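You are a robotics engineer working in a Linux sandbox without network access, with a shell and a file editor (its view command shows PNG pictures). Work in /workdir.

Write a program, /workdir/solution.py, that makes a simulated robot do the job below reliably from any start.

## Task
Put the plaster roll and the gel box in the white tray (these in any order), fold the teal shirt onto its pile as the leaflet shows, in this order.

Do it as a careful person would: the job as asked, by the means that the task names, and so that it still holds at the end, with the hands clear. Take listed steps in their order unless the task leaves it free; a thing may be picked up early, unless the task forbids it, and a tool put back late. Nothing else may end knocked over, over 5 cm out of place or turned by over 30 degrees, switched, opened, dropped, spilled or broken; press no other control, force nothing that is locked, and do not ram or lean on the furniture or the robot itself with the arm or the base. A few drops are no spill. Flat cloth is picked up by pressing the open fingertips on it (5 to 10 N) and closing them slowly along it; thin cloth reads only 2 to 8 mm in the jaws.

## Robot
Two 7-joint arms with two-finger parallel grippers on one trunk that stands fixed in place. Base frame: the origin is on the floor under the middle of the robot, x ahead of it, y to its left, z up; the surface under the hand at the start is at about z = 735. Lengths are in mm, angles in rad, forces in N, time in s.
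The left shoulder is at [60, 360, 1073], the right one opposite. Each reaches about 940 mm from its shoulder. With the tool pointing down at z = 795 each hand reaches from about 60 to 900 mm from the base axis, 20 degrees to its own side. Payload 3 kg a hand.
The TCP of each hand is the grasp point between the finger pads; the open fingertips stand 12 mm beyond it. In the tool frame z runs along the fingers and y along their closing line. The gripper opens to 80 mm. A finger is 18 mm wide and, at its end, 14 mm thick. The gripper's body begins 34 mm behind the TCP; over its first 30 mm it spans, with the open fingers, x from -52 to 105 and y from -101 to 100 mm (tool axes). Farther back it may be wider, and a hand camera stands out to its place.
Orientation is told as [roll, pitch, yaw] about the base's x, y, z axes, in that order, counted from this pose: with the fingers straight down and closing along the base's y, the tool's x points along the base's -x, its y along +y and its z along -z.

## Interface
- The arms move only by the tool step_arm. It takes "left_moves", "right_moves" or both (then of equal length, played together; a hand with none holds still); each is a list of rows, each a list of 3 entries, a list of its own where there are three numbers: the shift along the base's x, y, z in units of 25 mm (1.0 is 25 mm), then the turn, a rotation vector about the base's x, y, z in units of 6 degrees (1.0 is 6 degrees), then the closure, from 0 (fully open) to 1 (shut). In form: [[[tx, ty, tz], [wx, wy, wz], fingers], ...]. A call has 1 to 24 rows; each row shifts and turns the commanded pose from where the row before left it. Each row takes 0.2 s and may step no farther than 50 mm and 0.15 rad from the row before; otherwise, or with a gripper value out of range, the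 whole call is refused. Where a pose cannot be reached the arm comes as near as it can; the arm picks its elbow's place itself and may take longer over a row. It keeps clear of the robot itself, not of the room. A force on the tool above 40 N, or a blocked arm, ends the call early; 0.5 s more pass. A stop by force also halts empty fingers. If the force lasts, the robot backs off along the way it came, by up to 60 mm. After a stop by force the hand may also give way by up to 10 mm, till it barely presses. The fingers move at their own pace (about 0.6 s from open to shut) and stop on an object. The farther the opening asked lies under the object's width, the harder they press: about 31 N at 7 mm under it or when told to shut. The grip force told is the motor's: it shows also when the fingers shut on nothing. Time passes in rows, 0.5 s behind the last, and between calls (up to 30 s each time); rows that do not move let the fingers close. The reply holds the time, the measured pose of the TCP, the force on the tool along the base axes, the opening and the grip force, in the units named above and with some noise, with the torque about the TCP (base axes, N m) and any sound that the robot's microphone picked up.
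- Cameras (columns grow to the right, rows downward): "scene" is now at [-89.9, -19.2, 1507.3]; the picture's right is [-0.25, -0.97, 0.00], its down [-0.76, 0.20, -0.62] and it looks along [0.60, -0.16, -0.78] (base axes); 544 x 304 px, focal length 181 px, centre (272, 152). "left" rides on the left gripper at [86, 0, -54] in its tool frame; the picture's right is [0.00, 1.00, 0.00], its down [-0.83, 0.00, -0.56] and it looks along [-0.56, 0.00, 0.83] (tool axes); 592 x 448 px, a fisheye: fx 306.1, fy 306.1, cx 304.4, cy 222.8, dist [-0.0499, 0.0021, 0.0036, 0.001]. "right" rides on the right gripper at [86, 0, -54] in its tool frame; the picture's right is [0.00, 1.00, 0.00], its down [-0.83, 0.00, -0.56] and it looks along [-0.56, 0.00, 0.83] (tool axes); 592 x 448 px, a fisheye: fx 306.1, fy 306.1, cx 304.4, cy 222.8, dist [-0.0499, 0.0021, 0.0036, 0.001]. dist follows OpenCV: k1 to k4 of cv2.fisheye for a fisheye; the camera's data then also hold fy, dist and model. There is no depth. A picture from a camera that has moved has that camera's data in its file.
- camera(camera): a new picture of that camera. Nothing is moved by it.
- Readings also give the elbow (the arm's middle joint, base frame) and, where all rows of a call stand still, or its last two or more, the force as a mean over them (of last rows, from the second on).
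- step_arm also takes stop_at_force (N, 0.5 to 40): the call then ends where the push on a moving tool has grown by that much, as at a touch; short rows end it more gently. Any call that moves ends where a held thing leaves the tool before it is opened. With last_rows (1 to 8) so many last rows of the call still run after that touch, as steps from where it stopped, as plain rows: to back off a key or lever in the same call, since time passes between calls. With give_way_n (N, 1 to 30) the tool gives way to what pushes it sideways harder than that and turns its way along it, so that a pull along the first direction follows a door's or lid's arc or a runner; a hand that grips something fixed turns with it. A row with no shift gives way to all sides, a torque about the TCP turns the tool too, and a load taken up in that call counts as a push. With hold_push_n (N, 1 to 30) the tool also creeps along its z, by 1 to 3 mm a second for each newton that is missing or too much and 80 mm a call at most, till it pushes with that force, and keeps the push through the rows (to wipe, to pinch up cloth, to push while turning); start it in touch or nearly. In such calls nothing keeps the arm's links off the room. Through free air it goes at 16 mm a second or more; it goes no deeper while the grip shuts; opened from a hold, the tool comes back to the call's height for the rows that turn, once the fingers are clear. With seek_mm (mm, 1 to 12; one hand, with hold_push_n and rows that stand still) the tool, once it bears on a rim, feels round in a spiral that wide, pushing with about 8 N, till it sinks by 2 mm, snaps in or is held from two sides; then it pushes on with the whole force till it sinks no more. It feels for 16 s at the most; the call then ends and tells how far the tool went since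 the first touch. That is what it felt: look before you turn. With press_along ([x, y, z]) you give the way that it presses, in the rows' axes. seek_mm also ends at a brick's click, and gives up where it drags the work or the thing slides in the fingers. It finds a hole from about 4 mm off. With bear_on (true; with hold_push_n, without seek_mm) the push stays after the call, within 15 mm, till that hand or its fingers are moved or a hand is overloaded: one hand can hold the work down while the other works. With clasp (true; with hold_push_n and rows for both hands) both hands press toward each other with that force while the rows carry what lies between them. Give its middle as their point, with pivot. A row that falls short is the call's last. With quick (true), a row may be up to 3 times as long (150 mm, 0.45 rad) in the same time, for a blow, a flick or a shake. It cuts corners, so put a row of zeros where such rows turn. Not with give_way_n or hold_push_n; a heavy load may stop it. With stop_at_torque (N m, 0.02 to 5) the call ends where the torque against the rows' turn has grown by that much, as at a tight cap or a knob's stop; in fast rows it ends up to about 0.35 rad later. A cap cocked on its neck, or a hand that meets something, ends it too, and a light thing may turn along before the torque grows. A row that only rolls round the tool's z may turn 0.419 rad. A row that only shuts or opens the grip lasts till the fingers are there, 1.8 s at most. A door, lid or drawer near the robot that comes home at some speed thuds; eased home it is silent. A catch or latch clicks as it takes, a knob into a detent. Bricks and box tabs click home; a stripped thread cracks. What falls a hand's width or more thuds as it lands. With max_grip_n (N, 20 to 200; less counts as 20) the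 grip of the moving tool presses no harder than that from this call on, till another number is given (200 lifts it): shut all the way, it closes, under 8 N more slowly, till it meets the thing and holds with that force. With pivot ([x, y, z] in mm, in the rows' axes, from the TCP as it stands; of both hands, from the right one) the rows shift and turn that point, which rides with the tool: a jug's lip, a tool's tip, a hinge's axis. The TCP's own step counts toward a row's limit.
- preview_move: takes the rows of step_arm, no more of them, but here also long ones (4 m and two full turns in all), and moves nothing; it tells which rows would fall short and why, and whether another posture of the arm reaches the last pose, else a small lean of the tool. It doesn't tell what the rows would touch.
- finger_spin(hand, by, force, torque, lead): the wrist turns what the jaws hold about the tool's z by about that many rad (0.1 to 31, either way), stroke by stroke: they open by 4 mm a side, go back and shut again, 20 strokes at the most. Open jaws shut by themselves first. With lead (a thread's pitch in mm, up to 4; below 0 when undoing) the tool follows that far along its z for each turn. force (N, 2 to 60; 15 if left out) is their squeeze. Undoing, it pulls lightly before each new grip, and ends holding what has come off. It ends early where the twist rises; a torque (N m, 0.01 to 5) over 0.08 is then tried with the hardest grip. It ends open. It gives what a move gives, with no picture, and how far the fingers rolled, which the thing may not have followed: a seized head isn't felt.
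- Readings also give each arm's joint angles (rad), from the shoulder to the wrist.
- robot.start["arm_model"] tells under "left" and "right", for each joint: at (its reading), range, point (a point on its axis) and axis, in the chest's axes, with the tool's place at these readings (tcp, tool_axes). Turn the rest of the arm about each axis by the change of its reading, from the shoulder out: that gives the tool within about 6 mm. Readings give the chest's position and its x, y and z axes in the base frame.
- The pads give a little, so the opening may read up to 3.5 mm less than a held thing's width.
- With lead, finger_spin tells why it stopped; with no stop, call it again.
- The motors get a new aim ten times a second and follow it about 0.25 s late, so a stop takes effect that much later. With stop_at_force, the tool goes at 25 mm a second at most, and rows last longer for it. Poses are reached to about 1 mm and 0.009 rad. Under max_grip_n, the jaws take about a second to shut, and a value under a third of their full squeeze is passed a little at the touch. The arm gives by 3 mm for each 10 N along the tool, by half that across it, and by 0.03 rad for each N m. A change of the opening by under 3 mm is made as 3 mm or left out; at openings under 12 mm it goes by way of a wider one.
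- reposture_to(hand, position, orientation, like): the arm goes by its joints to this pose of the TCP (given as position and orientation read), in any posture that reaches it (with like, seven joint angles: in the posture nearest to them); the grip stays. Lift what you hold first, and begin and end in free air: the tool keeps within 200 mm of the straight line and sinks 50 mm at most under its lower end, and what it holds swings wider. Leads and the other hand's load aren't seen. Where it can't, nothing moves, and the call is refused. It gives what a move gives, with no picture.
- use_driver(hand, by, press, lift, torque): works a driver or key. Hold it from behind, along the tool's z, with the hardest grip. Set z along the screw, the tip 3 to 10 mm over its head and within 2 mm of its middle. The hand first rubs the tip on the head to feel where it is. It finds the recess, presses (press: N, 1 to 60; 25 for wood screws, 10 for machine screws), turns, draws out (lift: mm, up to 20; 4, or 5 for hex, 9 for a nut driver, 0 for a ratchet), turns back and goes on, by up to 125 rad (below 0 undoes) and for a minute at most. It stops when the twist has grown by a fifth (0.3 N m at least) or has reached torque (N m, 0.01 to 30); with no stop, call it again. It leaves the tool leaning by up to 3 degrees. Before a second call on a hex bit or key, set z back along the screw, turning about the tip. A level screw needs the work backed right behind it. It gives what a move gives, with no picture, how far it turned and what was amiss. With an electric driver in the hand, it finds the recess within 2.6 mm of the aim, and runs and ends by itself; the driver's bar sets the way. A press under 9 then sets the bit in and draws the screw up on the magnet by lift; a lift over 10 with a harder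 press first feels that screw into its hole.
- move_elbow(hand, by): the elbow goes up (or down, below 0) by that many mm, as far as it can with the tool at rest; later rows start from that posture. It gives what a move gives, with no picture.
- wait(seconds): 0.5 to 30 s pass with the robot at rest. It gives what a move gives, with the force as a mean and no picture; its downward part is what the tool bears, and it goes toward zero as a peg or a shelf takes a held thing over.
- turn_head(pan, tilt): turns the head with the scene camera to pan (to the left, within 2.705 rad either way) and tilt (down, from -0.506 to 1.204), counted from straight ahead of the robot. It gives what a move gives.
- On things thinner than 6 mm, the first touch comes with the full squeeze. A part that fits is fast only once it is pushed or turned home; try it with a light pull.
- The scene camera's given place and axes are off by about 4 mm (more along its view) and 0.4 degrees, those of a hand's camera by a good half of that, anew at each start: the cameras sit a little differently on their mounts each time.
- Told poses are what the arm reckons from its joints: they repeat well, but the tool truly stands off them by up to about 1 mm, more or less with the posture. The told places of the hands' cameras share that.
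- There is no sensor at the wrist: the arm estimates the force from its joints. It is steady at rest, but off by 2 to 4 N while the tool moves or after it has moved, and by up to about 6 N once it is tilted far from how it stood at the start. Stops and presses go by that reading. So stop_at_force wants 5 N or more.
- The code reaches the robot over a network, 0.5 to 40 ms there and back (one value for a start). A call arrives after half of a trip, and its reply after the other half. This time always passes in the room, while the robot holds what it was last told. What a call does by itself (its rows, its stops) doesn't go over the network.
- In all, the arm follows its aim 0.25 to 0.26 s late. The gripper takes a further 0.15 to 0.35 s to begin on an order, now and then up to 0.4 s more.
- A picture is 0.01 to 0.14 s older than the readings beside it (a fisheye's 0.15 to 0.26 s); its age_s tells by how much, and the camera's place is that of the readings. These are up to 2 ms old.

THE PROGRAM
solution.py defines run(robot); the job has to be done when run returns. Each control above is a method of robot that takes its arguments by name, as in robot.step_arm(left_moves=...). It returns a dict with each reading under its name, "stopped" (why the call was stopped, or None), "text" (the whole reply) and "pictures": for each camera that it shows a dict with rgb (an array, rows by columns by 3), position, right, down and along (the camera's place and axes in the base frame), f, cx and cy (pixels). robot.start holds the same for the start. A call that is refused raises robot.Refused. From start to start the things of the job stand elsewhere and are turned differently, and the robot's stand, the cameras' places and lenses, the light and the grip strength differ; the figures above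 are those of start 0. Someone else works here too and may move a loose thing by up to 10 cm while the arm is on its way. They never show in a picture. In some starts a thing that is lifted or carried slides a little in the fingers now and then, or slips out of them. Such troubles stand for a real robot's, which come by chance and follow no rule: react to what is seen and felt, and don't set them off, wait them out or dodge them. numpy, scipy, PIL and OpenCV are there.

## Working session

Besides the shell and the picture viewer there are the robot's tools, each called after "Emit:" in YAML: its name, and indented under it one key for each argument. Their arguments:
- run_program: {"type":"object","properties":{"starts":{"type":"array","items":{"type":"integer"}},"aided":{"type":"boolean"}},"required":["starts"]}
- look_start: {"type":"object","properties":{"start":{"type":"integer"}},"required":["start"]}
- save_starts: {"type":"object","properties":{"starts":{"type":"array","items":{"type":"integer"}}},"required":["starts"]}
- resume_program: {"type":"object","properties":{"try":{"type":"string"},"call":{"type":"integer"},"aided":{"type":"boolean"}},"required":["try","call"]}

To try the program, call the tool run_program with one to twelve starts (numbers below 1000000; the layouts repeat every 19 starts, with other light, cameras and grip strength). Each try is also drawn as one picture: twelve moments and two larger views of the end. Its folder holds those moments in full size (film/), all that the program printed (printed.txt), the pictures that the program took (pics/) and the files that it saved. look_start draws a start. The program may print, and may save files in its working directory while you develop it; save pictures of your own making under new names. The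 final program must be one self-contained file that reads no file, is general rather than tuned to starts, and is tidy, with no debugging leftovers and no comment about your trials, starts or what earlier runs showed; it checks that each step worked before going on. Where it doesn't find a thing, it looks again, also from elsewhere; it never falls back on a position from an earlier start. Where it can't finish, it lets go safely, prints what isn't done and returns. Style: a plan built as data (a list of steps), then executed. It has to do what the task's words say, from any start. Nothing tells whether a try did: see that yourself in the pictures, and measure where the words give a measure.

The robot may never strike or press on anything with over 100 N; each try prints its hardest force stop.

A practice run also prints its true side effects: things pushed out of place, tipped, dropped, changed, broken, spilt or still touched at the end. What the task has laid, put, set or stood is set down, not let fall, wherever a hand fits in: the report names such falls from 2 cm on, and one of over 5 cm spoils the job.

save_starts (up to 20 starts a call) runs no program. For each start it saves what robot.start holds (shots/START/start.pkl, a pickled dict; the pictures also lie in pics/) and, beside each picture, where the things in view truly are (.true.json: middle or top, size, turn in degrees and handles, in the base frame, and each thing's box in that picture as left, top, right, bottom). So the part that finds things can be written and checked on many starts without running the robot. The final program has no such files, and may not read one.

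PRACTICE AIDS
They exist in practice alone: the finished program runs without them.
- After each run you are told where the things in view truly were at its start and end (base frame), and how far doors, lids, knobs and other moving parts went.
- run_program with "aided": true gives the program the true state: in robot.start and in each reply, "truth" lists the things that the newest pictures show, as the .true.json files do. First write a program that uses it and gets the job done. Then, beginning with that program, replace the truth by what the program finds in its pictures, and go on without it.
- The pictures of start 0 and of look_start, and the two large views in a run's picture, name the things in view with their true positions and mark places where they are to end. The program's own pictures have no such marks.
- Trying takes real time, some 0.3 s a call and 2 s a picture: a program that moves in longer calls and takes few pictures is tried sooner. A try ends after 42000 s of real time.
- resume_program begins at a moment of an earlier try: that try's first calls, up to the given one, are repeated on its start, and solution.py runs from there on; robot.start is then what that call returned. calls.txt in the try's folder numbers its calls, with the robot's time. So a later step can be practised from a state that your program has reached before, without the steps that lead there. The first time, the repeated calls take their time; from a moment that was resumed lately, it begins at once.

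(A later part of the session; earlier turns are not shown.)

Emit:
run_program:
  starts: [39,40,41,42,43,44,46,47,48,50,54,56]
  aided: true

```text
start 39: the program ran to its end; ended at 174 s after 98 calls; force stops 0; side effects: none; picture: runs/010_start39/film.png
truly, at the start (base frame, mm): plaster roll middle [553.0, -22.0, 747.0], turned -94.0 degrees; shirt tray top [586.0, 110.0, 739.0], turned -88.0 degrees; gel box middle [543.0, -94.0, 748.0], turned 16.0 degrees; teal shirt middle [661.0, -300.0, 737.0], its own corners (two of the hem, then the upper outer ends) [[430.0, -467.0, 737.0], [430.0, -134.0, 737.0], [776.0, -48.0, 738.0], [776.0, -552.0, 738.0]], the middle of its top edge [864.0, -300.0, 737.0], 100% lying open; white tray middle [586.0, 110.0, 750.0], turned -88.0 degrees; red tape gun middle [589.0, 304.0, 764.0], turned 10.0 degrees
truly, at the end (base frame, mm): plaster roll middle [625.0, 109.0, 751.0], turned -42.0 degrees; shirt tray top [586.0, 110.0, 739.0], turned -88.0 degrees; gel box middle [555.0, 110.0, 752.0], turned 92.0 degrees; teal shirt middle [519.0, -728.0, 793.0], its own corners (two of the hem, then the upper outer ends) [[607.0, -655.0, 781.0], [647.0, -774.0, 789.0], [516.0, -684.0, 795.0], [553.0, -773.0, 784.0]], the middle of its top edge [623.0, -703.0, 786.0], 26% lying open; folded teal shirt middle [556.0, -722.0, 766.0], turned -77.0 degrees; folded teal shirt middle [559.0, -724.0, 745.0], turned -80.0 degrees; red tape gun middle [589.0, 304.0, 764.0], turned 10.0 degrees; brown carton right bottom flap middle [473.0, 510.0, 739.0], turned to -0.0 degrees (shut 90.0, open 0.0); brown carton back bottom flap middle [469.0, 540.0, 746.0], turned to 0.0 degrees (shut 90.0, open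 0.0); brown carton right wall middle [555.0, 510.0, 739.0], turned to 2.0 degrees (shut 90.0, open 0.0); brown carton back wall middle [555.0, 540.0, 746.0], turned to 178.0 degrees (shut 90.0, open 0.0); white tray middle [586.0, 110.0, 750.0], turned -88.0 degrees; brown carton right top flap middle [637.0, 510.0, 739.0], turned to -0.0 degrees (shut 90.0, open 0.0); brown carton back top flap middle [641.0, 540.0, 746.0], turned to 0.0 degrees (shut 90.0, open 0.0)
truly, parts that move: brown carton right wall turns from 90 (shut) to 0 (open) degrees: 2 at the start, 2 to 2 on the way, 2 at the end; brown carton back top flap turns from 90 (shut) to 0 (open) degrees: 0 at the start, 0 to 0 on the way, 0 at the end; brown carton back wall turns from 90 (shut) to 0 (open) degrees: 178 at the start, 178 to 178 on the way, 178 at the end; brown carton right bottom flap turns from 90 (shut) to 0 (open) degrees: -0 at the start, -0 to -0 on the way, -0 at the end; brown carton back bottom flap turns from 90 (shut) to 0 (open) degrees: 0 at the start, 0 to 0 on the way, 0 at the end; brown carton right top flap turns from 90 (shut) to 0 (open) degrees: -0 at the start, -0 to -0 on the way, -0 at the end
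Stopped: the shirt does not show its print on top of the pile.
Not done: see that the shirt lies square on the pile

start 40: the program ran to its end; ended at 171 s after 100 calls; force stops 0; side effects: none; picture: runs/010_start40/film.png
truly, at the start (base frame, mm): plaster roll middle [379.0, 72.0, 747.0], turned -92.0 degrees; shirt tray top [488.0, 260.0, 739.0], turned -86.0 degrees; gel box middle [526.0, 75.0, 748.0], turned 27.0 degrees; teal shirt middle [611.0, -150.0, 737.0], its own corners (two of the hem, then the upper outer ends) [[379.0, -317.0, 737.0], [380.0, 16.0, 737.0], [726.0, 102.0, 738.0], [726.0, -403.0, 738.0]], the middle of its top edge [814.0, -150.0, 737.0], 100% lying open; white tray middle [488.0, 260.0, 750.0], turned -86.0 degrees; red tape gun middle [539.0, 454.0, 764.0], turned 10.0 degrees; folded teal shirt middle [530.0, -563.0, 766.0], turned -100.0 degrees; folded teal shirt middle [527.0, -575.0, 745.0], turned -103.0 degrees
truly, at the end (base frame, mm): plaster roll middle [526.0, 261.0, 751.0], turned -87.0 degrees; shirt tray top [488.0, 260.0, 739.0], turned -86.0 degrees; gel box middle [457.0, 255.0, 752.0], turned 94.0 degrees; teal shirt middle [528.0, -559.0, 795.0], its own corners (two of the hem, then the upper outer ends) [[595.0, -522.0, 791.0], [584.0, -624.0, 778.0], [612.0, -551.0, 781.0], [584.0, -599.0, 781.0]], the middle of its top edge [624.0, -592.0, 784.0], 25% lying open; folded teal shirt middle [530.0, -563.0, 766.0], turned -100.0 degrees; folded teal shirt middle [527.0, -575.0, 745.0], turned -103.0 degrees; white tray middle [488.0, 260.0, 750.0], turned -86.0 degrees; red tape gun middle [539.0, 454.0, 764.0], turned 10.0 degrees; brown carton right bottom flap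 middle [423.0, 660.0, 739.0], turned to -0.0 degrees (shut 90.0, open 0.0); brown carton right wall middle [505.0, 660.0, 739.0], turned to 2.0 degrees (shut 90.0, open 0.0)
truly, parts that move: brown carton right wall turns from 90 (shut) to 0 (open) degrees: 2 at the start, 2 to 2 on the way, 2 at the end; brown carton right top flap turns from 90 (shut) to 0 (open) degrees: -0 at the start, -0 to -0 on the way, -0 at the end; brown carton back wall turns from 90 (shut) to 0 (open) degrees: 178 at the start, 178 to 178 on the way, 178 at the end; brown carton back top flap turns from 90 (shut) to 0 (open) degrees: 0 at the start, 0 to 0 on the way, 0 at the end; brown carton back bottom flap turns from 90 (shut) to 0 (open) degrees: 0 at the start, 0 to 0 on the way, 0 at the end; brown carton right bottom flap turns from 90 (shut) to 0 (open) degrees: -0 at the start, -0 to -0 on the way, -0 at the end
Stopped: the shirt does not show its print on top of the pile.
Not done: see that the shirt lies square on the pile

start 41: the program ran to its end; ended at 72 s after 53 calls; force stops 0; side effects: none; picture: runs/010_start41/film.png
truly, at the start (base frame, mm): plaster roll middle [546.0, 47.0, 747.0], turned -104.0 degrees; shirt tray top [555.0, 173.0, 739.0], turned -93.0 degrees; gel box middle [636.0, 40.0, 748.0], turned -162.0 degrees; teal shirt middle [711.0, -200.0, 737.0], its own corners (two of the hem, then the upper outer ends) [[479.0, -367.0, 737.0], [480.0, -34.0, 737.0], [826.0, 52.0, 738.0], [826.0, -453.0, 738.0]], the middle of its top edge [914.0, -200.0, 737.0], 100% lying open; white tray middle [555.0, 173.0, 750.0], turned -93.0 degrees; red tape gun middle [639.0, 404.0, 764.0], turned 10.0 degrees; brown carton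 right wall middle [605.0, 610.0, 739.0], turned to 2.0 degrees (shut 90.0, open 0.0); brown carton right top flap middle [688.0, 610.0, 739.0], turned to -0.0 degrees (shut 90.0, open 0.0); brown carton right bottom flap middle [523.0, 610.0, 739.0], turned to -0.0 degrees (shut 90.0, open 0.0); folded teal shirt middle [644.0, -560.0, 766.0], turned -89.0 degrees; brown carton back wall middle [605.0, 640.0, 746.0], turned to 178.0 degrees (shut 90.0, open 0.0); brown carton back top flap middle [691.0, 640.0, 746.0], turned to 0.0 degrees (shut 90.0, open 0.0)
truly, at the end (base frame, mm): plaster roll middle [595.0, 170.0, 751.0], turned -58.0 degrees; shirt tray top [555.0, 172.0, 739.0], turned -93.0 degrees; gel box middle [526.0, 174.0, 752.0], turned -93.0 degrees; teal shirt middle [711.0, -200.0, 737.0], its own corners (two of the hem, then the upper outer ends) [[479.0, -367.0, 737.0], [480.0, -34.0, 737.0], [826.0, 52.0, 738.0], [826.0, -453.0, 738.0]], the middle of its top edge [914.0, -200.0, 737.0], 100% lying open; white tray middle [555.0, 172.0, 750.0], turned -93.0 degrees; folded teal shirt middle [644.0, -560.0, 766.0], turned -89.0 degrees; folded teal shirt middle [643.0, -569.0, 745.0], turned -91.0 degrees; red tape gun middle [639.0, 404.0, 764.0], turned 10.0 degrees
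truly, parts that move: brown carton right wall turns from 90 (shut) to 0 (open) degrees: 2 at the start, 2 to 2 on the way, 2 at the end; brown carton right top flap turns from 90 (shut) to 0 (open) degrees: -0 at the start, -0 to -0 on the way, -0 at the end; brown carton right bottom flap turns from 90 (shut) to 0 (open) degrees: -0 at the start, -0 to -0 on the way, -0 at the end; brown carton back wall turns from 90 (shut) to 0 (open) degrees: 178 at the start, 178 to 178 on the way, 178 at the end; brown carton back top flap turns from 90 (shut) to 0 (open) degrees: 0 at the start, 0 to 0 on the way, 0 at the end
Stopped: the tray was not found.
Not done: put the gel box in the tray; see that the plaster roll is still in the tray; fold the shirt's left side and sleeve in; fold the shirt's right side and sleeve in; fold the hem up to the collar; find the pile; turn the shirt over onto the pile; see that the shirt lies square on the pile

start 42: the program ran to its end; ended at 180 s after 100 calls; force stops 0; side effects: none; picture: runs/010_start42/film.png
truly, at the start (base frame, mm): plaster roll middle [493.0, 25.0, 747.0], turned -103.0 degrees; shirt tray top [590.0, 201.0, 739.0], turned -119.0 degrees; gel box middle [577.0, 31.0, 748.0], turned 0.0 degrees; teal shirt middle [661.0, -200.0, 737.0], its own corners (two of the hem, then the upper outer ends) [[430.0, -367.0, 737.0], [430.0, -34.0, 737.0], [776.0, 52.0, 738.0], [776.0, -452.0, 738.0]], the middle of its top edge [864.0, -200.0, 737.0], 100% lying open; white tray middle [590.0, 201.0, 750.0], turned -119.0 degrees; red tape gun middle [589.0, 404.0, 764.0], turned 10.0 degrees; folded teal shirt middle [558.0, -556.0, 766.0], turned -88.0 degrees
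truly, at the end (base frame, mm): plaster roll middle [494.0, 24.0, 747.0], turned -104.0 degrees; shirt tray top [590.0, 201.0, 739.0], turned -119.0 degrees; gel box middle [577.0, 31.0, 748.0], turned 0.0 degrees; teal shirt middle [661.0, -200.0, 737.0], its own corners (two of the hem, then the upper outer ends) [[430.0, -367.0, 737.0], [430.0, -34.0, 737.0], [776.0, 52.0, 738.0], [776.0, -452.0, 738.0]], the middle of its top edge [864.0, -200.0, 737.0], 100% lying open; white tray middle [590.0, 201.0, 750.0], turned -119.0 degrees; folded teal shirt middle [558.0, -556.0, 766.0], turned -88.0 degrees; folded teal shirt middle [558.0, -564.0, 745.0], turned -90.0 degrees
Stopped: the plaster roll would not go into the tray.
Not done: put the plaster roll in the tray; put the gel box in the tray; see that the plaster roll is still in the tray; fold the shirt's left side and sleeve in; fold the shirt's right side and sleeve in; fold the hem up to the collar; find the pile; turn the shirt over onto the pile; see that the shirt lies square on the pile

start 43: the program ran to its end; ended at 161 s after 93 calls; force stops 0; side effects: none; picture: runs/010_start43/film.png
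truly, at the start (base frame, mm): plaster roll middle [537.0, 46.0, 747.0], turned -126.0 degrees; shirt tray top [546.0, 180.0, 739.0], turned -86.0 degrees; gel box middle [766.0, 127.0, 748.0], turned -107.0 degrees; teal shirt middle [711.0, -200.0, 737.0], its own corners (two of the hem, then the upper outer ends) [[479.0, -367.0, 737.0], [480.0, -34.0, 737.0], [826.0, 52.0, 738.0], [826.0, -453.0, 738.0]], the middle of its top edge [914.0, -200.0, 737.0], 100% lying open; white tray middle [546.0, 180.0, 750.0], turned -86.0 degrees; red tape gun middle [639.0, 404.0, 764.0], turned 10.0 degrees
truly, at the end (base frame, mm): plaster roll middle [586.0, 180.0, 751.0], turned -102.0 degrees; shirt tray top [546.0, 180.0, 739.0], turned -86.0 degrees; gel box middle [517.0, 173.0, 752.0], turned -86.0 degrees; teal shirt middle [626.0, -598.0, 793.0], its own corners (two of the hem, then the upper outer ends) [[701.0, -624.0, 789.0], [667.0, -697.0, 782.0], [700.0, -588.0, 802.0], [678.0, -647.0, 786.0]], the middle of its top edge [705.0, -638.0, 781.0], 27% lying open; folded teal shirt middle [639.0, -604.0, 766.0], turned -118.0 degrees; folded teal shirt middle [632.0, -606.0, 745.0], turned -120.0 degrees; white tray middle [546.0, 180.0, 750.0], turned -86.0 degrees; red tape gun middle [639.0, 404.0, 764.0], turned 10.0 degrees; brown carton right bottom flap middle [523.0, 610.0, 739.0], turned to -0.0 degrees (shut 90.0, open 0.0); brown carton back bottom flap middle [519.0, 640.0, 746.0], turned to 0.0 degrees (shut 90.0, open 0.0); brown carton right wall middle [605.0, 610.0, 739.0], turned to 2.0 degrees (shut 90.0, open 0.0)
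truly, parts that move: brown carton right wall turns from 90 (shut) to 0 (open) degrees: 2 at the start, 2 to 2 on the way, 2 at the end; brown carton right bottom flap turns from 90 (shut) to 0 (open) degrees: -0 at the start, -0 to -0 on the way, -0 at the end; brown carton right top flap turns from 90 (shut) to 0 (open) degrees: -0 at the start, -0 to -0 on the way, -0 at the end; brown carton back bottom flap turns from 90 (shut) to 0 (open) degrees: 0 at the start, 0 to 0 on the way, 0 at the end
The roll and the box are in the tray, and the shirt lies folded on its pile.

start 44: the program ran to its end; ended at 159 s after 102 calls; force stops 0; side effects: none; picture: runs/010_start44/film.png
truly, at the start (base frame, mm): plaster roll middle [597.0, 0.0, 747.0], turned -71.0 degrees; shirt tray top [545.0, 174.0, 739.0], turned -90.0 degrees; gel box middle [732.0, 99.0, 748.0], turned -8.0 degrees; teal shirt middle [711.0, -200.0, 737.0], its own corners (two of the hem, then the upper outer ends) [[480.0, -367.0, 737.0], [480.0, -34.0, 737.0], [826.0, 52.0, 738.0], [826.0, -452.0, 738.0]], the middle of its top edge [914.0, -200.0, 737.0], 100% lying open; white tray middle [545.0, 174.0, 750.0], turned -90.0 degrees; red tape gun middle [639.0, 404.0, 764.0], turned 10.0 degrees; folded teal shirt middle [582.0, -552.0, 766.0], turned -86.0 degrees; folded teal shirt middle [583.0, -558.0, 745.0], turned -89.0 degrees
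truly, at the end (base frame, mm): plaster roll middle [584.0, 171.0, 751.0], turned -71.0 degrees; shirt tray top [545.0, 173.0, 739.0], turned -90.0 degrees; gel box middle [519.0, 168.0, 752.0], turned 90.0 degrees; teal shirt middle [565.0, -548.0, 795.0], its own corners (two of the hem, then the upper outer ends) [[612.0, -534.0, 783.0], [620.0, -577.0, 778.0], [627.0, -517.0, 787.0], [636.0, -567.0, 778.0]], the middle of its top edge [663.0, -546.0, 801.0], 26% lying open; folded teal shirt middle [582.0, -552.0, 766.0], turned -86.0 degrees; folded teal shirt middle [583.0, -558.0, 745.0], turned -89.0 degrees; white tray middle [545.0, 173.0, 750.0], turned -90.0 degrees; red tape gun middle [639.0, 404.0, 764.0], turned 10.0 degrees; brown carton right bottom flap middle [523.0, 610.0, 739.0], turned to -0.0 degrees (shut 90.0, open 0.0); brown carton back bottom flap middle [519.0, 640.0, 746.0], turned to 0.0 degrees (shut 90.0, open 0.0); brown carton right wall middle [605.0, 610.0, 739.0], turned to 2.0 degrees (shut 90.0, open 0.0)
truly, parts that move: brown carton right bottom flap turns from 90 (shut) to 0 (open) degrees: -0 at the start, -0 to -0 on the way, -0 at the end; brown carton back bottom flap turns from 90 (shut) to 0 (open) degrees: 0 at the start, 0 to 0 on the way, 0 at the end; brown carton right wall turns from 90 (shut) to 0 (open) degrees: 2 at the start, 2 to 2 on the way, 2 at the end
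Stopped: the shirt does not show its print on top of the pile.
Not done: see that the shirt lies square on the pile

start 46: the program ran to its end; ended at 171 s after 101 calls; force stops 0; side effects: none; picture: runs/010_start46/film.png
truly, at the start (base frame, mm): plaster roll middle [389.0, -2.0, 747.0], turned -107.0 degrees; shirt tray top [466.0, 133.0, 739.0], turned -75.0 degrees; gel box middle [484.0, 6.0, 748.0], turned -7.0 degrees; teal shirt middle [611.0, -250.0, 737.0], its own corners (two of the hem, then the upper outer ends) [[379.0, -417.0, 737.0], [380.0, -84.0, 737.0], [726.0, 2.0, 738.0], [726.0, -503.0, 738.0]], the middle of its top edge [814.0, -250.0, 737.0], 100% lying open; white tray middle [466.0, 133.0, 750.0], turned -75.0 degrees; red tape gun middle [539.0, 354.0, 764.0], turned 10.0 degrees; folded teal shirt middle [500.0, -582.0, 766.0], turned -95.0 degrees; folded teal shirt middle [498.0, -595.0, 745.0], turned -97.0 degrees
truly, at the end (base frame, mm): plaster roll middle [501.0, 141.0, 751.0], turned -123.0 degrees; shirt tray top [466.0, 133.0, 739.0], turned -75.0 degrees; gel box middle [432.0, 125.0, 752.0], turned 106.0 degrees; teal shirt middle [490.0, -569.0, 796.0], its own corners (two of the hem, then the upper outer ends) [[555.0, -516.0, 784.0], [557.0, -598.0, 782.0], [558.0, -543.0, 789.0], [573.0, -588.0, 777.0]], the middle of its top edge [586.0, -599.0, 796.0], 25% lying open; folded teal shirt middle [500.0, -582.0, 766.0], turned -95.0 degrees; folded teal shirt middle [498.0, -595.0, 745.0], turned -97.0 degrees; red tape gun middle [539.0, 354.0, 764.0], turned 10.0 degrees; white tray middle [466.0, 133.0, 750.0], turned -75.0 degrees; brown carton right bottom flap middle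 [423.0, 560.0, 739.0], turned to -0.0 degrees (shut 90.0, open 0.0); brown carton right wall middle [505.0, 560.0, 739.0], turned to 2.0 degrees (shut 90.0, open 0.0); brown carton back bottom flap middle [419.0, 590.0, 746.0], turned to 0.0 degrees (shut 90.0, open 0.0); brown carton back wall middle [505.0, 590.0, 746.0], turned to 178.0 degrees (shut 90.0, open 0.0); brown carton right top flap middle [588.0, 560.0, 739.0], turned to -0.0 degrees (shut 90.0, open 0.0); brown carton back top flap middle [591.0, 590.0, 746.0], turned to 0.0 degrees (shut 90.0, open 0.0)
truly, parts that move: brown carton right wall turns from 90 (shut) to 0 (open) degrees: 2 at the start, 2 to 2 on the way, 2 at the end; brown carton right bottom flap turns from 90 (shut) to 0 (open) degrees: -0 at the start, -0 to -0 on the way, -0 at the end; brown carton back wall turns from 90 (shut) to 0 (open) degrees: 178 at the start, 178 to 178 on the way, 178 at the end; brown carton back bottom flap turns from 90 (shut) to 0 (open) degrees: 0 at the start, 0 to 0 on the way, 0 at the end; brown carton right top flap turns from 90 (shut) to 0 (open) degrees: -0 at the start, -0 to -0 on the way, -0 at the end; brown carton back top flap turns from 90 (shut) to 0 (open) degrees: 0 at the start, 0 to 0 on the way, 0 at the end
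Stopped: the shirt does not show its print on top of the pile.
Not done: see that the shirt lies square on the pile

start 47: the program ran to its end; ended at 109 s after 72 calls; force stops 0; side effects: none; picture: runs/010_start47/film.png
truly, at the start (base frame, mm): plaster roll middle [577.0, -14.0, 747.0], turned -118.0 degrees; shirt tray top [521.0, 129.0, 739.0], turned -94.0 degrees; gel box middle [621.0, -92.0, 748.0], turned 0.0 degrees; teal shirt middle [661.0, -300.0, 737.0], its own corners (two of the hem, then the upper outer ends) [[429.0, -467.0, 737.0], [430.0, -134.0, 737.0], [776.0, -48.0, 738.0], [776.0, -553.0, 738.0]], the middle of its top edge [864.0, -300.0, 737.0], 100% lying open; white tray middle [521.0, 129.0, 750.0], turned -94.0 degrees; red tape gun middle [589.0, 304.0, 764.0], turned 10.0 degrees; brown carton right wall middle [555.0, 510.0, 739.0], turned to 2.0 degrees (shut 90.0, open 0.0); brown carton right top flap middle [638.0, 510.0, 739.0], turned to -0.0 degrees (shut 90.0, open 0.0); brown carton right bottom flap middle [473.0, 510.0, 739.0], turned to -0.0 degrees (shut 90.0, open 0.0); brown carton back wall middle [555.0, 540.0, 746.0], turned to 178.0 degrees (shut 90.0, open 0.0); brown carton back top flap middle [641.0, 540.0, 746.0], turned to 0.0 degrees (shut 90.0, open 0.0); brown carton back bottom flap middle [469.0, 540.0, 746.0], turned to 0.0 degrees (shut 90.0, open 0.0)
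truly, at the end (base frame, mm): plaster roll middle [559.0, 129.0, 751.0], turned -99.0 degrees; shirt tray top [521.0, 129.0, 739.0], turned -94.0 degrees; gel box middle [485.0, 139.0, 752.0], turned 87.0 degrees; teal shirt middle [603.0, -147.0, 742.0], its own corners (two of the hem, then the upper outer ends) [[386.0, -174.0, 757.0], [385.0, -105.0, 748.0], [718.0, -173.0, 740.0], [704.0, -100.0, 752.0]], the middle of its top edge [801.0, -136.0, 737.0], 54% lying open; red tape gun middle [589.0, 304.0, 764.0], turned 10.0 degrees; brown carton right bottom flap middle [473.0, 510.0, 739.0], turned to -0.0 degrees (shut 90.0, open 0.0); brown carton back bottom flap middle [469.0, 540.0, 746.0], turned to 0.0 degrees (shut 90.0, open 0.0); white tray middle [521.0, 129.0, 750.0], turned -94.0 degrees; brown carton right wall middle [555.0, 510.0, 739.0], turned to 2.0 degrees (shut 90.0, open 0.0); brown carton back wall middle [555.0, 540.0, 746.0], turned to 178.0 degrees (shut 90.0, open 0.0); brown carton right top flap middle [638.0, 510.0, 739.0], turned to -0.0 degrees (shut 90.0, open 0.0); brown carton back top flap middle [641.0, 540.0, 746.0], turned to 0.0 degrees (shut 90.0, open 0.0)
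truly, parts that move: brown carton right wall turns from 90 (shut) to 0 (open) degrees: 2 at the start, 2 to 2 on the way, 2 at the end; brown carton right top flap turns from 90 (shut) to 0 (open) degrees: -0 at the start, -0 to -0 on the way, -0 at the end; brown carton right bottom flap turns from 90 (shut) to 0 (open) degrees: -0 at the start, -0 to -0 on the way, -0 at the end; brown carton back wall turns from 90 (shut) to 0 (open) degrees: 178 at the start, 178 to 178 on the way, 178 at the end; brown carton back top flap turns from 90 (shut) to 0 (open) degrees: 0 at the start, 0 to 0 on the way, 0 at the end; brown carton back bottom flap turns from 90 (shut) to 0 (open) degrees: 0 at the start, 0 to 0 on the way, 0 at the end
Stopped: the shirt was not found.
Not done: fold the shirt's right side and sleeve in; fold the hem up to the collar; find the pile; turn the shirt over onto the pile; see that the shirt lies square on the pile

start 48: the program ran to its end; ended at 164 s after 99 calls; force stops 0; side effects: none; picture: runs/010_start48/film.png
truly, at the start (base frame, mm): plaster roll middle [433.0, 81.0, 747.0], turned -117.0 degrees; shirt tray top [604.0, 189.0, 739.0], turned -62.0 degrees; gel box middle [540.0, 8.0, 748.0], turned -1.0 degrees; teal shirt middle [661.0, -200.0, 737.0], its own corners (two of the hem, then the upper outer ends) [[430.0, -367.0, 737.0], [430.0, -34.0, 737.0], [776.0, 52.0, 738.0], [776.0, -452.0, 738.0]], the middle of its top edge [864.0, -200.0, 737.0], 100% lying open; white tray middle [604.0, 189.0, 750.0], turned -62.0 degrees; red tape gun middle [589.0, 404.0, 764.0], turned 10.0 degrees
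truly, at the end (base frame, mm): plaster roll middle [640.0, 204.0, 751.0], turned -91.0 degrees; shirt tray top [604.0, 189.0, 739.0], turned -62.0 degrees; gel box middle [580.0, 171.0, 752.0], turned 117.0 degrees; teal shirt middle [538.0, -587.0, 796.0], its own corners (two of the hem, then the upper outer ends) [[613.0, -550.0, 786.0], [620.0, -685.0, 778.0], [606.0, -566.0, 801.0], [614.0, -603.0, 778.0]], the middle of its top edge [624.0, -612.0, 779.0], 26% lying open; folded teal shirt middle [552.0, -592.0, 766.0], turned -95.0 degrees; folded teal shirt middle [549.0, -605.0, 745.0], turned -98.0 degrees; red tape gun middle [589.0, 404.0, 764.0], turned 10.0 degrees; white tray middle [604.0, 189.0, 750.0], turned -62.0 degrees; brown carton right bottom flap middle [473.0, 610.0, 739.0], turned to -0.0 degrees (shut 90.0, open 0.0); brown carton right wall middle [555.0, 610.0, 739.0], turned to 2.0 degrees (shut 90.0, open 0.0); brown carton back bottom flap middle [469.0, 640.0, 746.0], turned to 0.0 degrees (shut 90.0, open 0.0); brown carton back wall middle [555.0, 640.0, 746.0], turned to 178.0 degrees (shut 90.0, open 0.0)
truly, parts that move: brown carton right top flap turns from 90 (shut) to 0 (open) degrees: -0 at the start, -0 to -0 on the way, -0 at the end; brown carton right wall turns from 90 (shut) to 0 (open) degrees: 2 at the start, 2 to 2 on the way, 2 at the end; brown carton back top flap turns from 90 (shut) to 0 (open) degrees: 0 at the start, 0 to 0 on the way, 0 at the end; brown carton right bottom flap turns from 90 (shut) to 0 (open) degrees: -0 at the start, -0 to -0 on the way, -0 at the end; brown carton back wall turns from 90 (shut) to 0 (open) degrees: 178 at the start, 178 to 178 on the way, 178 at the end; brown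 carton back bottom flap turns from 90 (shut) to 0 (open) degrees: 0 at the start, 0 to 0 on the way, 0 at the end
Stopped: the shirt does not show its print on top of the pile.
Not done: see that the shirt lies square on the pile

start 50: the program ran to its end; ended at 169 s after 97 calls; force stops 0; side effects: none; picture: runs/010_start50/film.png
truly, at the start (base frame, mm): plaster roll middle [375.0, 3.0, 747.0], turned -103.0 degrees; shirt tray top [441.0, 122.0, 739.0], turned -98.0 degrees; gel box middle [503.0, -16.0, 748.0], turned 3.0 degrees; teal shirt middle [611.0, -250.0, 737.0], its own corners (two of the hem, then the upper outer ends) [[379.0, -417.0, 737.0], [380.0, -84.0, 737.0], [726.0, 2.0, 738.0], [726.0, -503.0, 738.0]], the middle of its top edge [814.0, -250.0, 737.0], 100% lying open; white tray middle [441.0, 122.0, 750.0], turned -98.0 degrees; red tape gun middle [539.0, 354.0, 764.0], turned 10.0 degrees; folded teal shirt middle [536.0, -660.0, 766.0], turned -76.0 degrees; folded teal shirt middle [538.0, -662.0, 745.0], turned -79.0 degrees
truly, at the end (base frame, mm): plaster roll middle [476.0, 114.0, 751.0], turned -140.0 degrees; shirt tray top [441.0, 122.0, 739.0], turned -98.0 degrees; gel box middle [408.0, 126.0, 752.0], turned 82.0 degrees; teal shirt middle [490.0, -669.0, 793.0], its own corners (two of the hem, then the upper outer ends) [[578.0, -638.0, 788.0], [580.0, -671.0, 786.0], [511.0, -631.0, 803.0], [531.0, -674.0, 786.0]], the middle of its top edge [601.0, -657.0, 797.0], 24% lying open; folded teal shirt middle [536.0, -660.0, 766.0], turned -76.0 degrees; folded teal shirt middle [538.0, -662.0, 745.0], turned -79.0 degrees; red tape gun middle [539.0, 354.0, 764.0], turned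 10.0 degrees; white tray middle [441.0, 122.0, 750.0], turned -98.0 degrees; brown carton right bottom flap middle [423.0, 560.0, 739.0], turned to -0.0 degrees (shut 90.0, open 0.0); brown carton right wall middle [505.0, 560.0, 739.0], turned to 2.0 degrees (shut 90.0, open 0.0); brown carton back bottom flap middle [419.0, 590.0, 746.0], turned to 0.0 degrees (shut 90.0, open 0.0); brown carton back wall middle [505.0, 590.0, 746.0], turned to 178.0 degrees (shut 90.0, open 0.0); brown carton right top flap middle [588.0, 560.0, 739.0], turned to -0.0 degrees (shut 90.0, open 0.0); brown carton back top flap middle [591.0, 590.0, 746.0], turned to 0.0 degrees (shut 90.0, open 0.0)
truly, parts that move: brown carton right wall turns from 90 (shut) to 0 (open) degrees: 2 at the start, 2 to 2 on the way, 2 at the end; brown carton right bottom flap turns from 90 (shut) to 0 (open) degrees: -0 at the start, -0 to -0 on the way, -0 at the end; brown carton back bottom flap turns from 90 (shut) to 0 (open) degrees: 0 at the start, 0 to 0 on the way, 0 at the end; brown carton back wall turns from 90 (shut) to 0 (open) degrees: 178 at the start, 178 to 178 on the way, 178 at the end; brown carton right top flap turns from 90 (shut) to 0 (open) degrees: -0 at the start, -0 to -0 on the way, -0 at the end; brown carton back top flap turns from 90 (shut) to 0 (open) degrees: 0 at the start, 0 to 0 on the way, 0 at the end
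Stopped: the shirt does not lie square on the pile.
Not done: see that the shirt lies square on the pile

start 54: the program ran to its end; ended at 125 s after 96 calls; force stops 0; side effects: shirt gel on the floor; shirt gel was dropped, not set down; picture: runs/010_start54/film.png
truly, at the start (base frame, mm): plaster roll middle [383.0, -94.0, 747.0], turned -111.0 degrees; shirt tray top [539.0, 89.0, 739.0], turned -102.0 degrees; gel box middle [485.0, -40.0, 748.0], turned 19.0 degrees; teal shirt middle [611.0, -300.0, 737.0], its own corners (two of the hem, then the upper outer ends) [[379.0, -467.0, 737.0], [380.0, -134.0, 737.0], [726.0, -48.0, 738.0], [726.0, -553.0, 738.0]], the middle of its top edge [814.0, -300.0, 737.0], 100% lying open; white tray middle [539.0, 89.0, 750.0], turned -102.0 degrees; red tape gun middle [539.0, 304.0, 764.0], turned 10.0 degrees; folded teal shirt middle [513.0, -670.0, 766.0], turned -104.0 degrees; folded teal shirt middle [509.0, -680.0, 745.0], turned -106.0 degrees
truly, at the end (base frame, mm): plaster roll middle [571.0, 81.0, 751.0], turned -124.0 degrees; shirt tray top [533.0, 90.0, 739.0], turned -102.0 degrees; gel box middle [392.0, -94.0, 16.0], turned 35.0 degrees; teal shirt middle [611.0, -300.0, 737.0], its own corners (two of the hem, then the upper outer ends) [[379.0, -467.0, 737.0], [380.0, -134.0, 737.0], [726.0, -48.0, 738.0], [726.0, -553.0, 738.0]], the middle of its top edge [814.0, -300.0, 737.0], 100% lying open; white tray middle [533.0, 90.0, 750.0], turned -102.0 degrees; red tape gun middle [539.0, 304.0, 764.0], turned 10.0 degrees; folded teal shirt middle [513.0, -670.0, 766.0], turned -104.0 degrees; folded teal shirt middle [509.0, -680.0, 745.0], turned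 -106.0 degrees
truly, parts that move: brown carton right top flap turns from 90 (shut) to 0 (open) degrees: -0 at the start, -0 to -0 on the way, -0 at the end; brown carton right wall turns from 90 (shut) to 0 (open) degrees: 2 at the start, 2 to 2 on the way, 2 at the end; brown carton right bottom flap turns from 90 (shut) to 0 (open) degrees: -0 at the start, -0 to -0 on the way, -0 at the end; brown carton back wall turns from 90 (shut) to 0 (open) degrees: 178 at the start, 178 to 178 on the way, 178 at the end; brown carton back bottom flap turns from 90 (shut) to 0 (open) degrees: 0 at the start, 0 to 0 on the way, 0 at the end; brown carton back top flap turns from 90 (shut) to 0 (open) degrees: 0 at the start, 0 to 0 on the way, 0 at the end
Stopped: the gel box was not found.
Not done: put the gel box in the tray; see that the plaster roll is still in the tray; fold the shirt's left side and sleeve in; fold the shirt's right side and sleeve in; fold the hem up to the collar; find the pile; turn the shirt over onto the pile; see that the shirt lies square on the pile

start 56: the program ran to its end; ended at 162 s after 91 calls; force stops 0; side effects: none; picture: runs/010_start56/film.png
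truly, at the start (base frame, mm): plaster roll middle [550.0, 55.0, 747.0], turned -92.0 degrees; shirt tray top [594.0, 188.0, 739.0], turned -63.0 degrees; gel box middle [648.0, 34.0, 748.0], turned 1.0 degrees; teal shirt middle [711.0, -200.0, 737.0], its own corners (two of the hem, then the upper outer ends) [[479.0, -367.0, 737.0], [480.0, -34.0, 737.0], [826.0, 52.0, 738.0], [826.0, -453.0, 738.0]], the middle of its top edge [914.0, -200.0, 737.0], 100% lying open; white tray middle [594.0, 188.0, 750.0], turned -63.0 degrees; red tape gun middle [639.0, 404.0, 764.0], turned 10.0 degrees; folded teal shirt middle [620.0, -598.0, 766.0], turned -98.0 degrees; folded teal shirt middle [617.0, -612.0, 745.0], turned -100.0 degrees
truly, at the end (base frame, mm): plaster roll middle [628.0, 206.0, 751.0], turned -3.0 degrees; shirt tray top [594.0, 188.0, 739.0], turned -63.0 degrees; gel box middle [566.0, 174.0, 752.0], turned 117.0 degrees; teal shirt middle [569.0, -590.0, 790.0], its own corners (two of the hem, then the upper outer ends) [[670.0, -549.0, 783.0], [674.0, -637.0, 787.0], [614.0, -574.0, 798.0], [590.0, -625.0, 783.0]], the middle of its top edge [672.0, -607.0, 805.0], 25% lying open; folded teal shirt middle [620.0, -598.0, 766.0], turned -98.0 degrees; folded teal shirt middle [617.0, -612.0, 745.0], turned -100.0 degrees; white tray middle [594.0, 188.0, 750.0], turned -63.0 degrees; red tape gun middle [639.0, 404.0, 764.0], turned 10.0 degrees; brown carton right bottom flap middle [523.0, 610.0, 739.0], turned to -0.0 degrees (shut 90.0, open 0.0); brown carton back bottom flap middle [519.0, 640.0, 746.0], turned to 0.0 degrees (shut 90.0, open 0.0); brown carton right wall middle [605.0, 610.0, 739.0], turned to 2.0 degrees (shut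 90.0, open 0.0)
truly, parts that move: brown carton back wall turns from 90 (shut) to 0 (open) degrees: 178 at the start, 178 to 178 on the way, 178 at the end; brown carton back top flap turns from 90 (shut) to 0 (open) degrees: 0 at the start, 0 to 0 on the way, 0 at the end; brown carton back bottom flap turns from 90 (shut) to 0 (open) degrees: 0 at the start, 0 to 0 on the way, 0 at the end; brown carton right bottom flap turns from 90 (shut) to 0 (open) degrees: -0 at the start, -0 to -0 on the way, -0 at the end; brown carton right wall turns from 90 (shut) to 0 (open) degrees: 2 at the start, 2 to 2 on the way, 2 at the end
Stopped: the shirt does not show its print on top of the pile.
Not done: see that the shirt lies square on the pile
```

```bash
cd /workdir; grep -v '^Z' runs/010_start54/log.txt | cut -c1-130 | head -60; echo; grep -v '^Z' runs/010_start42/log.txt | cut -c1-130 | head -16
```

```text
# {'release': 'D', 'cuff': (292, 230), 'lay_roll': 20, 'bulge': 1.1, 'end_depth': 46}
  m 1.1 2 r[430, -400, 1032] F[1, 1, 1] w80.0 real 3
  m 2.4 4 l[549, 131, 1077] F[0, -1, 0] w80.0 real 7
  m 5.5 9 l[380, -92, 862] F[2, 0, 0] w63.0 real 18
  m 6.6 2 l[380, -92, 798] F[0, -2, 1] w63.0 real 23
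  m 8.8 1 l[380, -92, 757] F[0, -1, 0] w63.0 real 33
  m 10.0 1 l[380, -92, 756] F[0, -1, -1] w45.2 real 42
  m 12.9 12 l[572, 82, 799] F[1, -1, -2] w45.2 real 52
  m 15.4 1 l[572, 81, 760] F[2, 0, 1] w45.2 real 62
! stopped 15.4 stopped in row 1 (left hand): the force on the tool changed by as much as was asked; the commanded pose now lies on
  m 16.5 1 l[572, 81, 760] F[1, 0, 1] w55.2 real 65
  m 17.8 3 l[571, 82, 893] F[0, -2, 0] w55.2 real 68
  m 19.5 6 l[548, 129, 1076] F[1, 1, 0] w80.0 real 72
  m 20.8 2 l[549, 130, 1077] F[1, 0, -1] w80.0 real 76
  m 23.0 7 l[482, -38, 862] F[0, 0, 0] w52.0 real 83
  m 24.1 2 l[483, -40, 797] F[2, 0, 2] w52.0 real 88
  m 26.2 1 l[483, -39, 758] F[1, -1, 0] w52.0 real 92
  m 27.4 1 l[482, -39, 757] F[2, -2, 1] w31.1 real 97
  m 30.8 14 l[504, 96, 799] F[2, -2, -1] w31.0 real 108
  m 33.2 1 l[504, 96, 761] F[2, 1, 0] w31.0 real 115
! stopped 33.2 stopped in row 1 (left hand): the force on the tool changed by as much as was asked; the commanded pose now lies on
  m 34.3 1 l[504, 96, 761] F[3, 0, 0] w42.0 real 119
  m 35.4 3 l[505, 96, 892] F[2, 0, 0] w42.0 real 121
  m 38.3 12 l[548, 130, 1077] F[1, 0, 0] w80.0 real 126
  m 40.1 5 l[473, -1, 1076] F[1, 1, 0] w80.0 real 131
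  m 42.1 6 l[644, 131, 1076] F[1, 0, -1] w80.0 real 137
  m 44.3 6 l[482, 270, 1076] F[1, -1, 1] w80.0 real 143
  m 46.9 9 l[635, -54, 1076] F[1, 2, 0] w80.0 real 151
  m 49.0 6 l[506, -203, 1077] F[2, 0, -1] w80.0 real 157
  m 51.6 9 l[423, 130, 1077] F[2, -1, 2] w80.0 real 164
  m 54.8 12 l[502, 101, 862] F[1, 0, 0] w52.0 real 174
  m 55.8 2 l[504, 99, 797] F[1, -1, 0] w52.0 real 180
  m 58.2 1 l[504, 99, 759] F[1, 1, -2] w52.0 real 186
! stopped 58.2 stopped in row 1 (left hand): the force on the tool changed by as much as was asked; the commanded pose now lies on
  m 59.4 1 l[504, 99, 759] F[1, 1, 0] w62.0 real 190
  m 60.5 3 l[504, 99, 891] F[2, 1, 1] w62.0 real 193
  m 63.4 12 l[548, 130, 1078] F[1, 0, 0] w80.0 real 200
  m 65.2 5 l[473, 0, 1076] F[1, 1, -1] w80.0 real 205
  m 67.3 6 l[644, 131, 1076] F[1, 0, 1] w80.0 real 212
  m 69.5 6 l[483, 270, 1076] F[1, 0, 1] w80.0 real 219
  m 72.3 9 l[635, -54, 1077] F[0, -1, 0] w80.0 real 228
  m 74.5 6 l[505, -203, 1077] F[0, 0, 2] w80.0 real 235
  m 77.1 9 l[424, 131, 1077] F[0, 0, 0] w80.0 real 243
  m 80.3 12 l[498, 102, 861] F[1, 0, 0] w52.0 real 251
  m 81.3 2 l[499, 100, 798] F[2, 0, 0] w52.0 real 255
  m 83.5 1 l[500, 100, 757] F[0, 0, 1] w51.9 real 261
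  m 85.2 1 l[500, 100, 757] F[0, 0, 0] w31.4 real 269
  m 89.8 20 l[261, 26, 798] F[3, -1, -1] w31.4 real 294
  m 91.8 1 l[261, 27, 760] F[2, 0, 0] w31.4 real 306
  m 93.0 1 l[261, 27, 760] F[2, -1, 1] w42.4 real 310
  m 94.2 3 l[261, 27, 892] F[0, 0, 0] w42.4 real 313
  m 96.5 9 l[548, 131, 1076] F[1, 0, 0] w80.0 real 320
  m 98.3 5 l[472, -1, 1077] F[1, 0, 1] w80.0 real 327
  m 100.4 6 l[644, 130, 1076] F[1, 0, 1] w80.0 real 333
  m 102.4 6 l[483, 270, 1076] F[2, 0, 2] w80.0 real 340
  m 105.0 9 l[635, -55, 1076] F[1, 0, 0] w80.0 real 348
  m 106.9 6 l[506, -203, 1077] F[1, 0, 0] w80.0 real 354
  m 109.6 9 l[423, 130, 1076] F[0, -1, 0] w80.0 real 362
  m 111.4 5 l[549, 130, 1002] F[0, 0, 0] w80.0 real 368
  m 113.1 5 l[472, -1, 1001] F[1, -1, 1] w80.0 real 374

# {'release': 'B', 'cuff': (310, 241), 'lay_roll': 20, 'bulge': 1.6, 'end_depth': 46}
  m 1.5 5 r[430, -400, 1031] F[0, 0, 2] w80.0 real 3
  m 2.9 4 l[547, 130, 1077] F[2, 0, 0] w80.0 real 7
  m 5.1 7 l[501, 25, 863] F[2, -1, -1] w64.1 real 15
  m 6.2 2 l[499, 26, 797] F[2, -1, -1] w64.1 real 21
  m 8.3 1 l[499, 25, 756] F[1, -1, 0] w64.1 real 27
  m 9.8 1 l[498, 24, 757] F[1, 0, -1] w45.5 real 32
  m 14.5 24 l[498, 24, 800] F[2, -1, -2] w45.5 real 51
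! 14.5 left hand out of reach row 19 (row 19: joint 7 at its end (1 is at the shoulder); short by 0.0 mm and 0.122 rad)
  m 15.6 3 l[564, 100, 800] F[2, 1, -2] w45.5 real 55
  m 18.1 3 l[588, 128, 787] F[3, -2, 4] w45.5 real 63
! stopped 18.1 stopped in row 2 (left hand): the force on the tool changed by as much as was asked; the commanded pose now lies on
! 18.1 left hand out of reach row 2 (row 2: joint 7 at its end (1 is at the shoulder); short by 8.0 mm and 0.035 rad)
  m 22.2 18 l[498, 24, 797] F[1, -1, -1] w45.5 real 80
  m 24.4 1 l[498, 25, 757] F[2, 0, 0] w45.5 real 88
  m 25.3 1 l[498, 25, 756] F[2, 0, -1] w55.4 real 90
```

```bash
cd /workdir && S=39,40,43,44,46,48,50,56 python3 osheet.py 10 'p*.png' 4 1.0; ls runs/010_start39 runs/010_start47
```

```text
runs/010_start39:
calls.txt
film
film.png
log.txt
o1.png
o2.png
o3.png
p4.png
p5.png
pics
printed.txt
q0.png
q1.png
solution.py
truth.json

runs/010_start47:
calls.txt
film
film.png
log.txt
o1.png
o2.png
o3.png
pics
printed.txt
solution.py
truth.json
```

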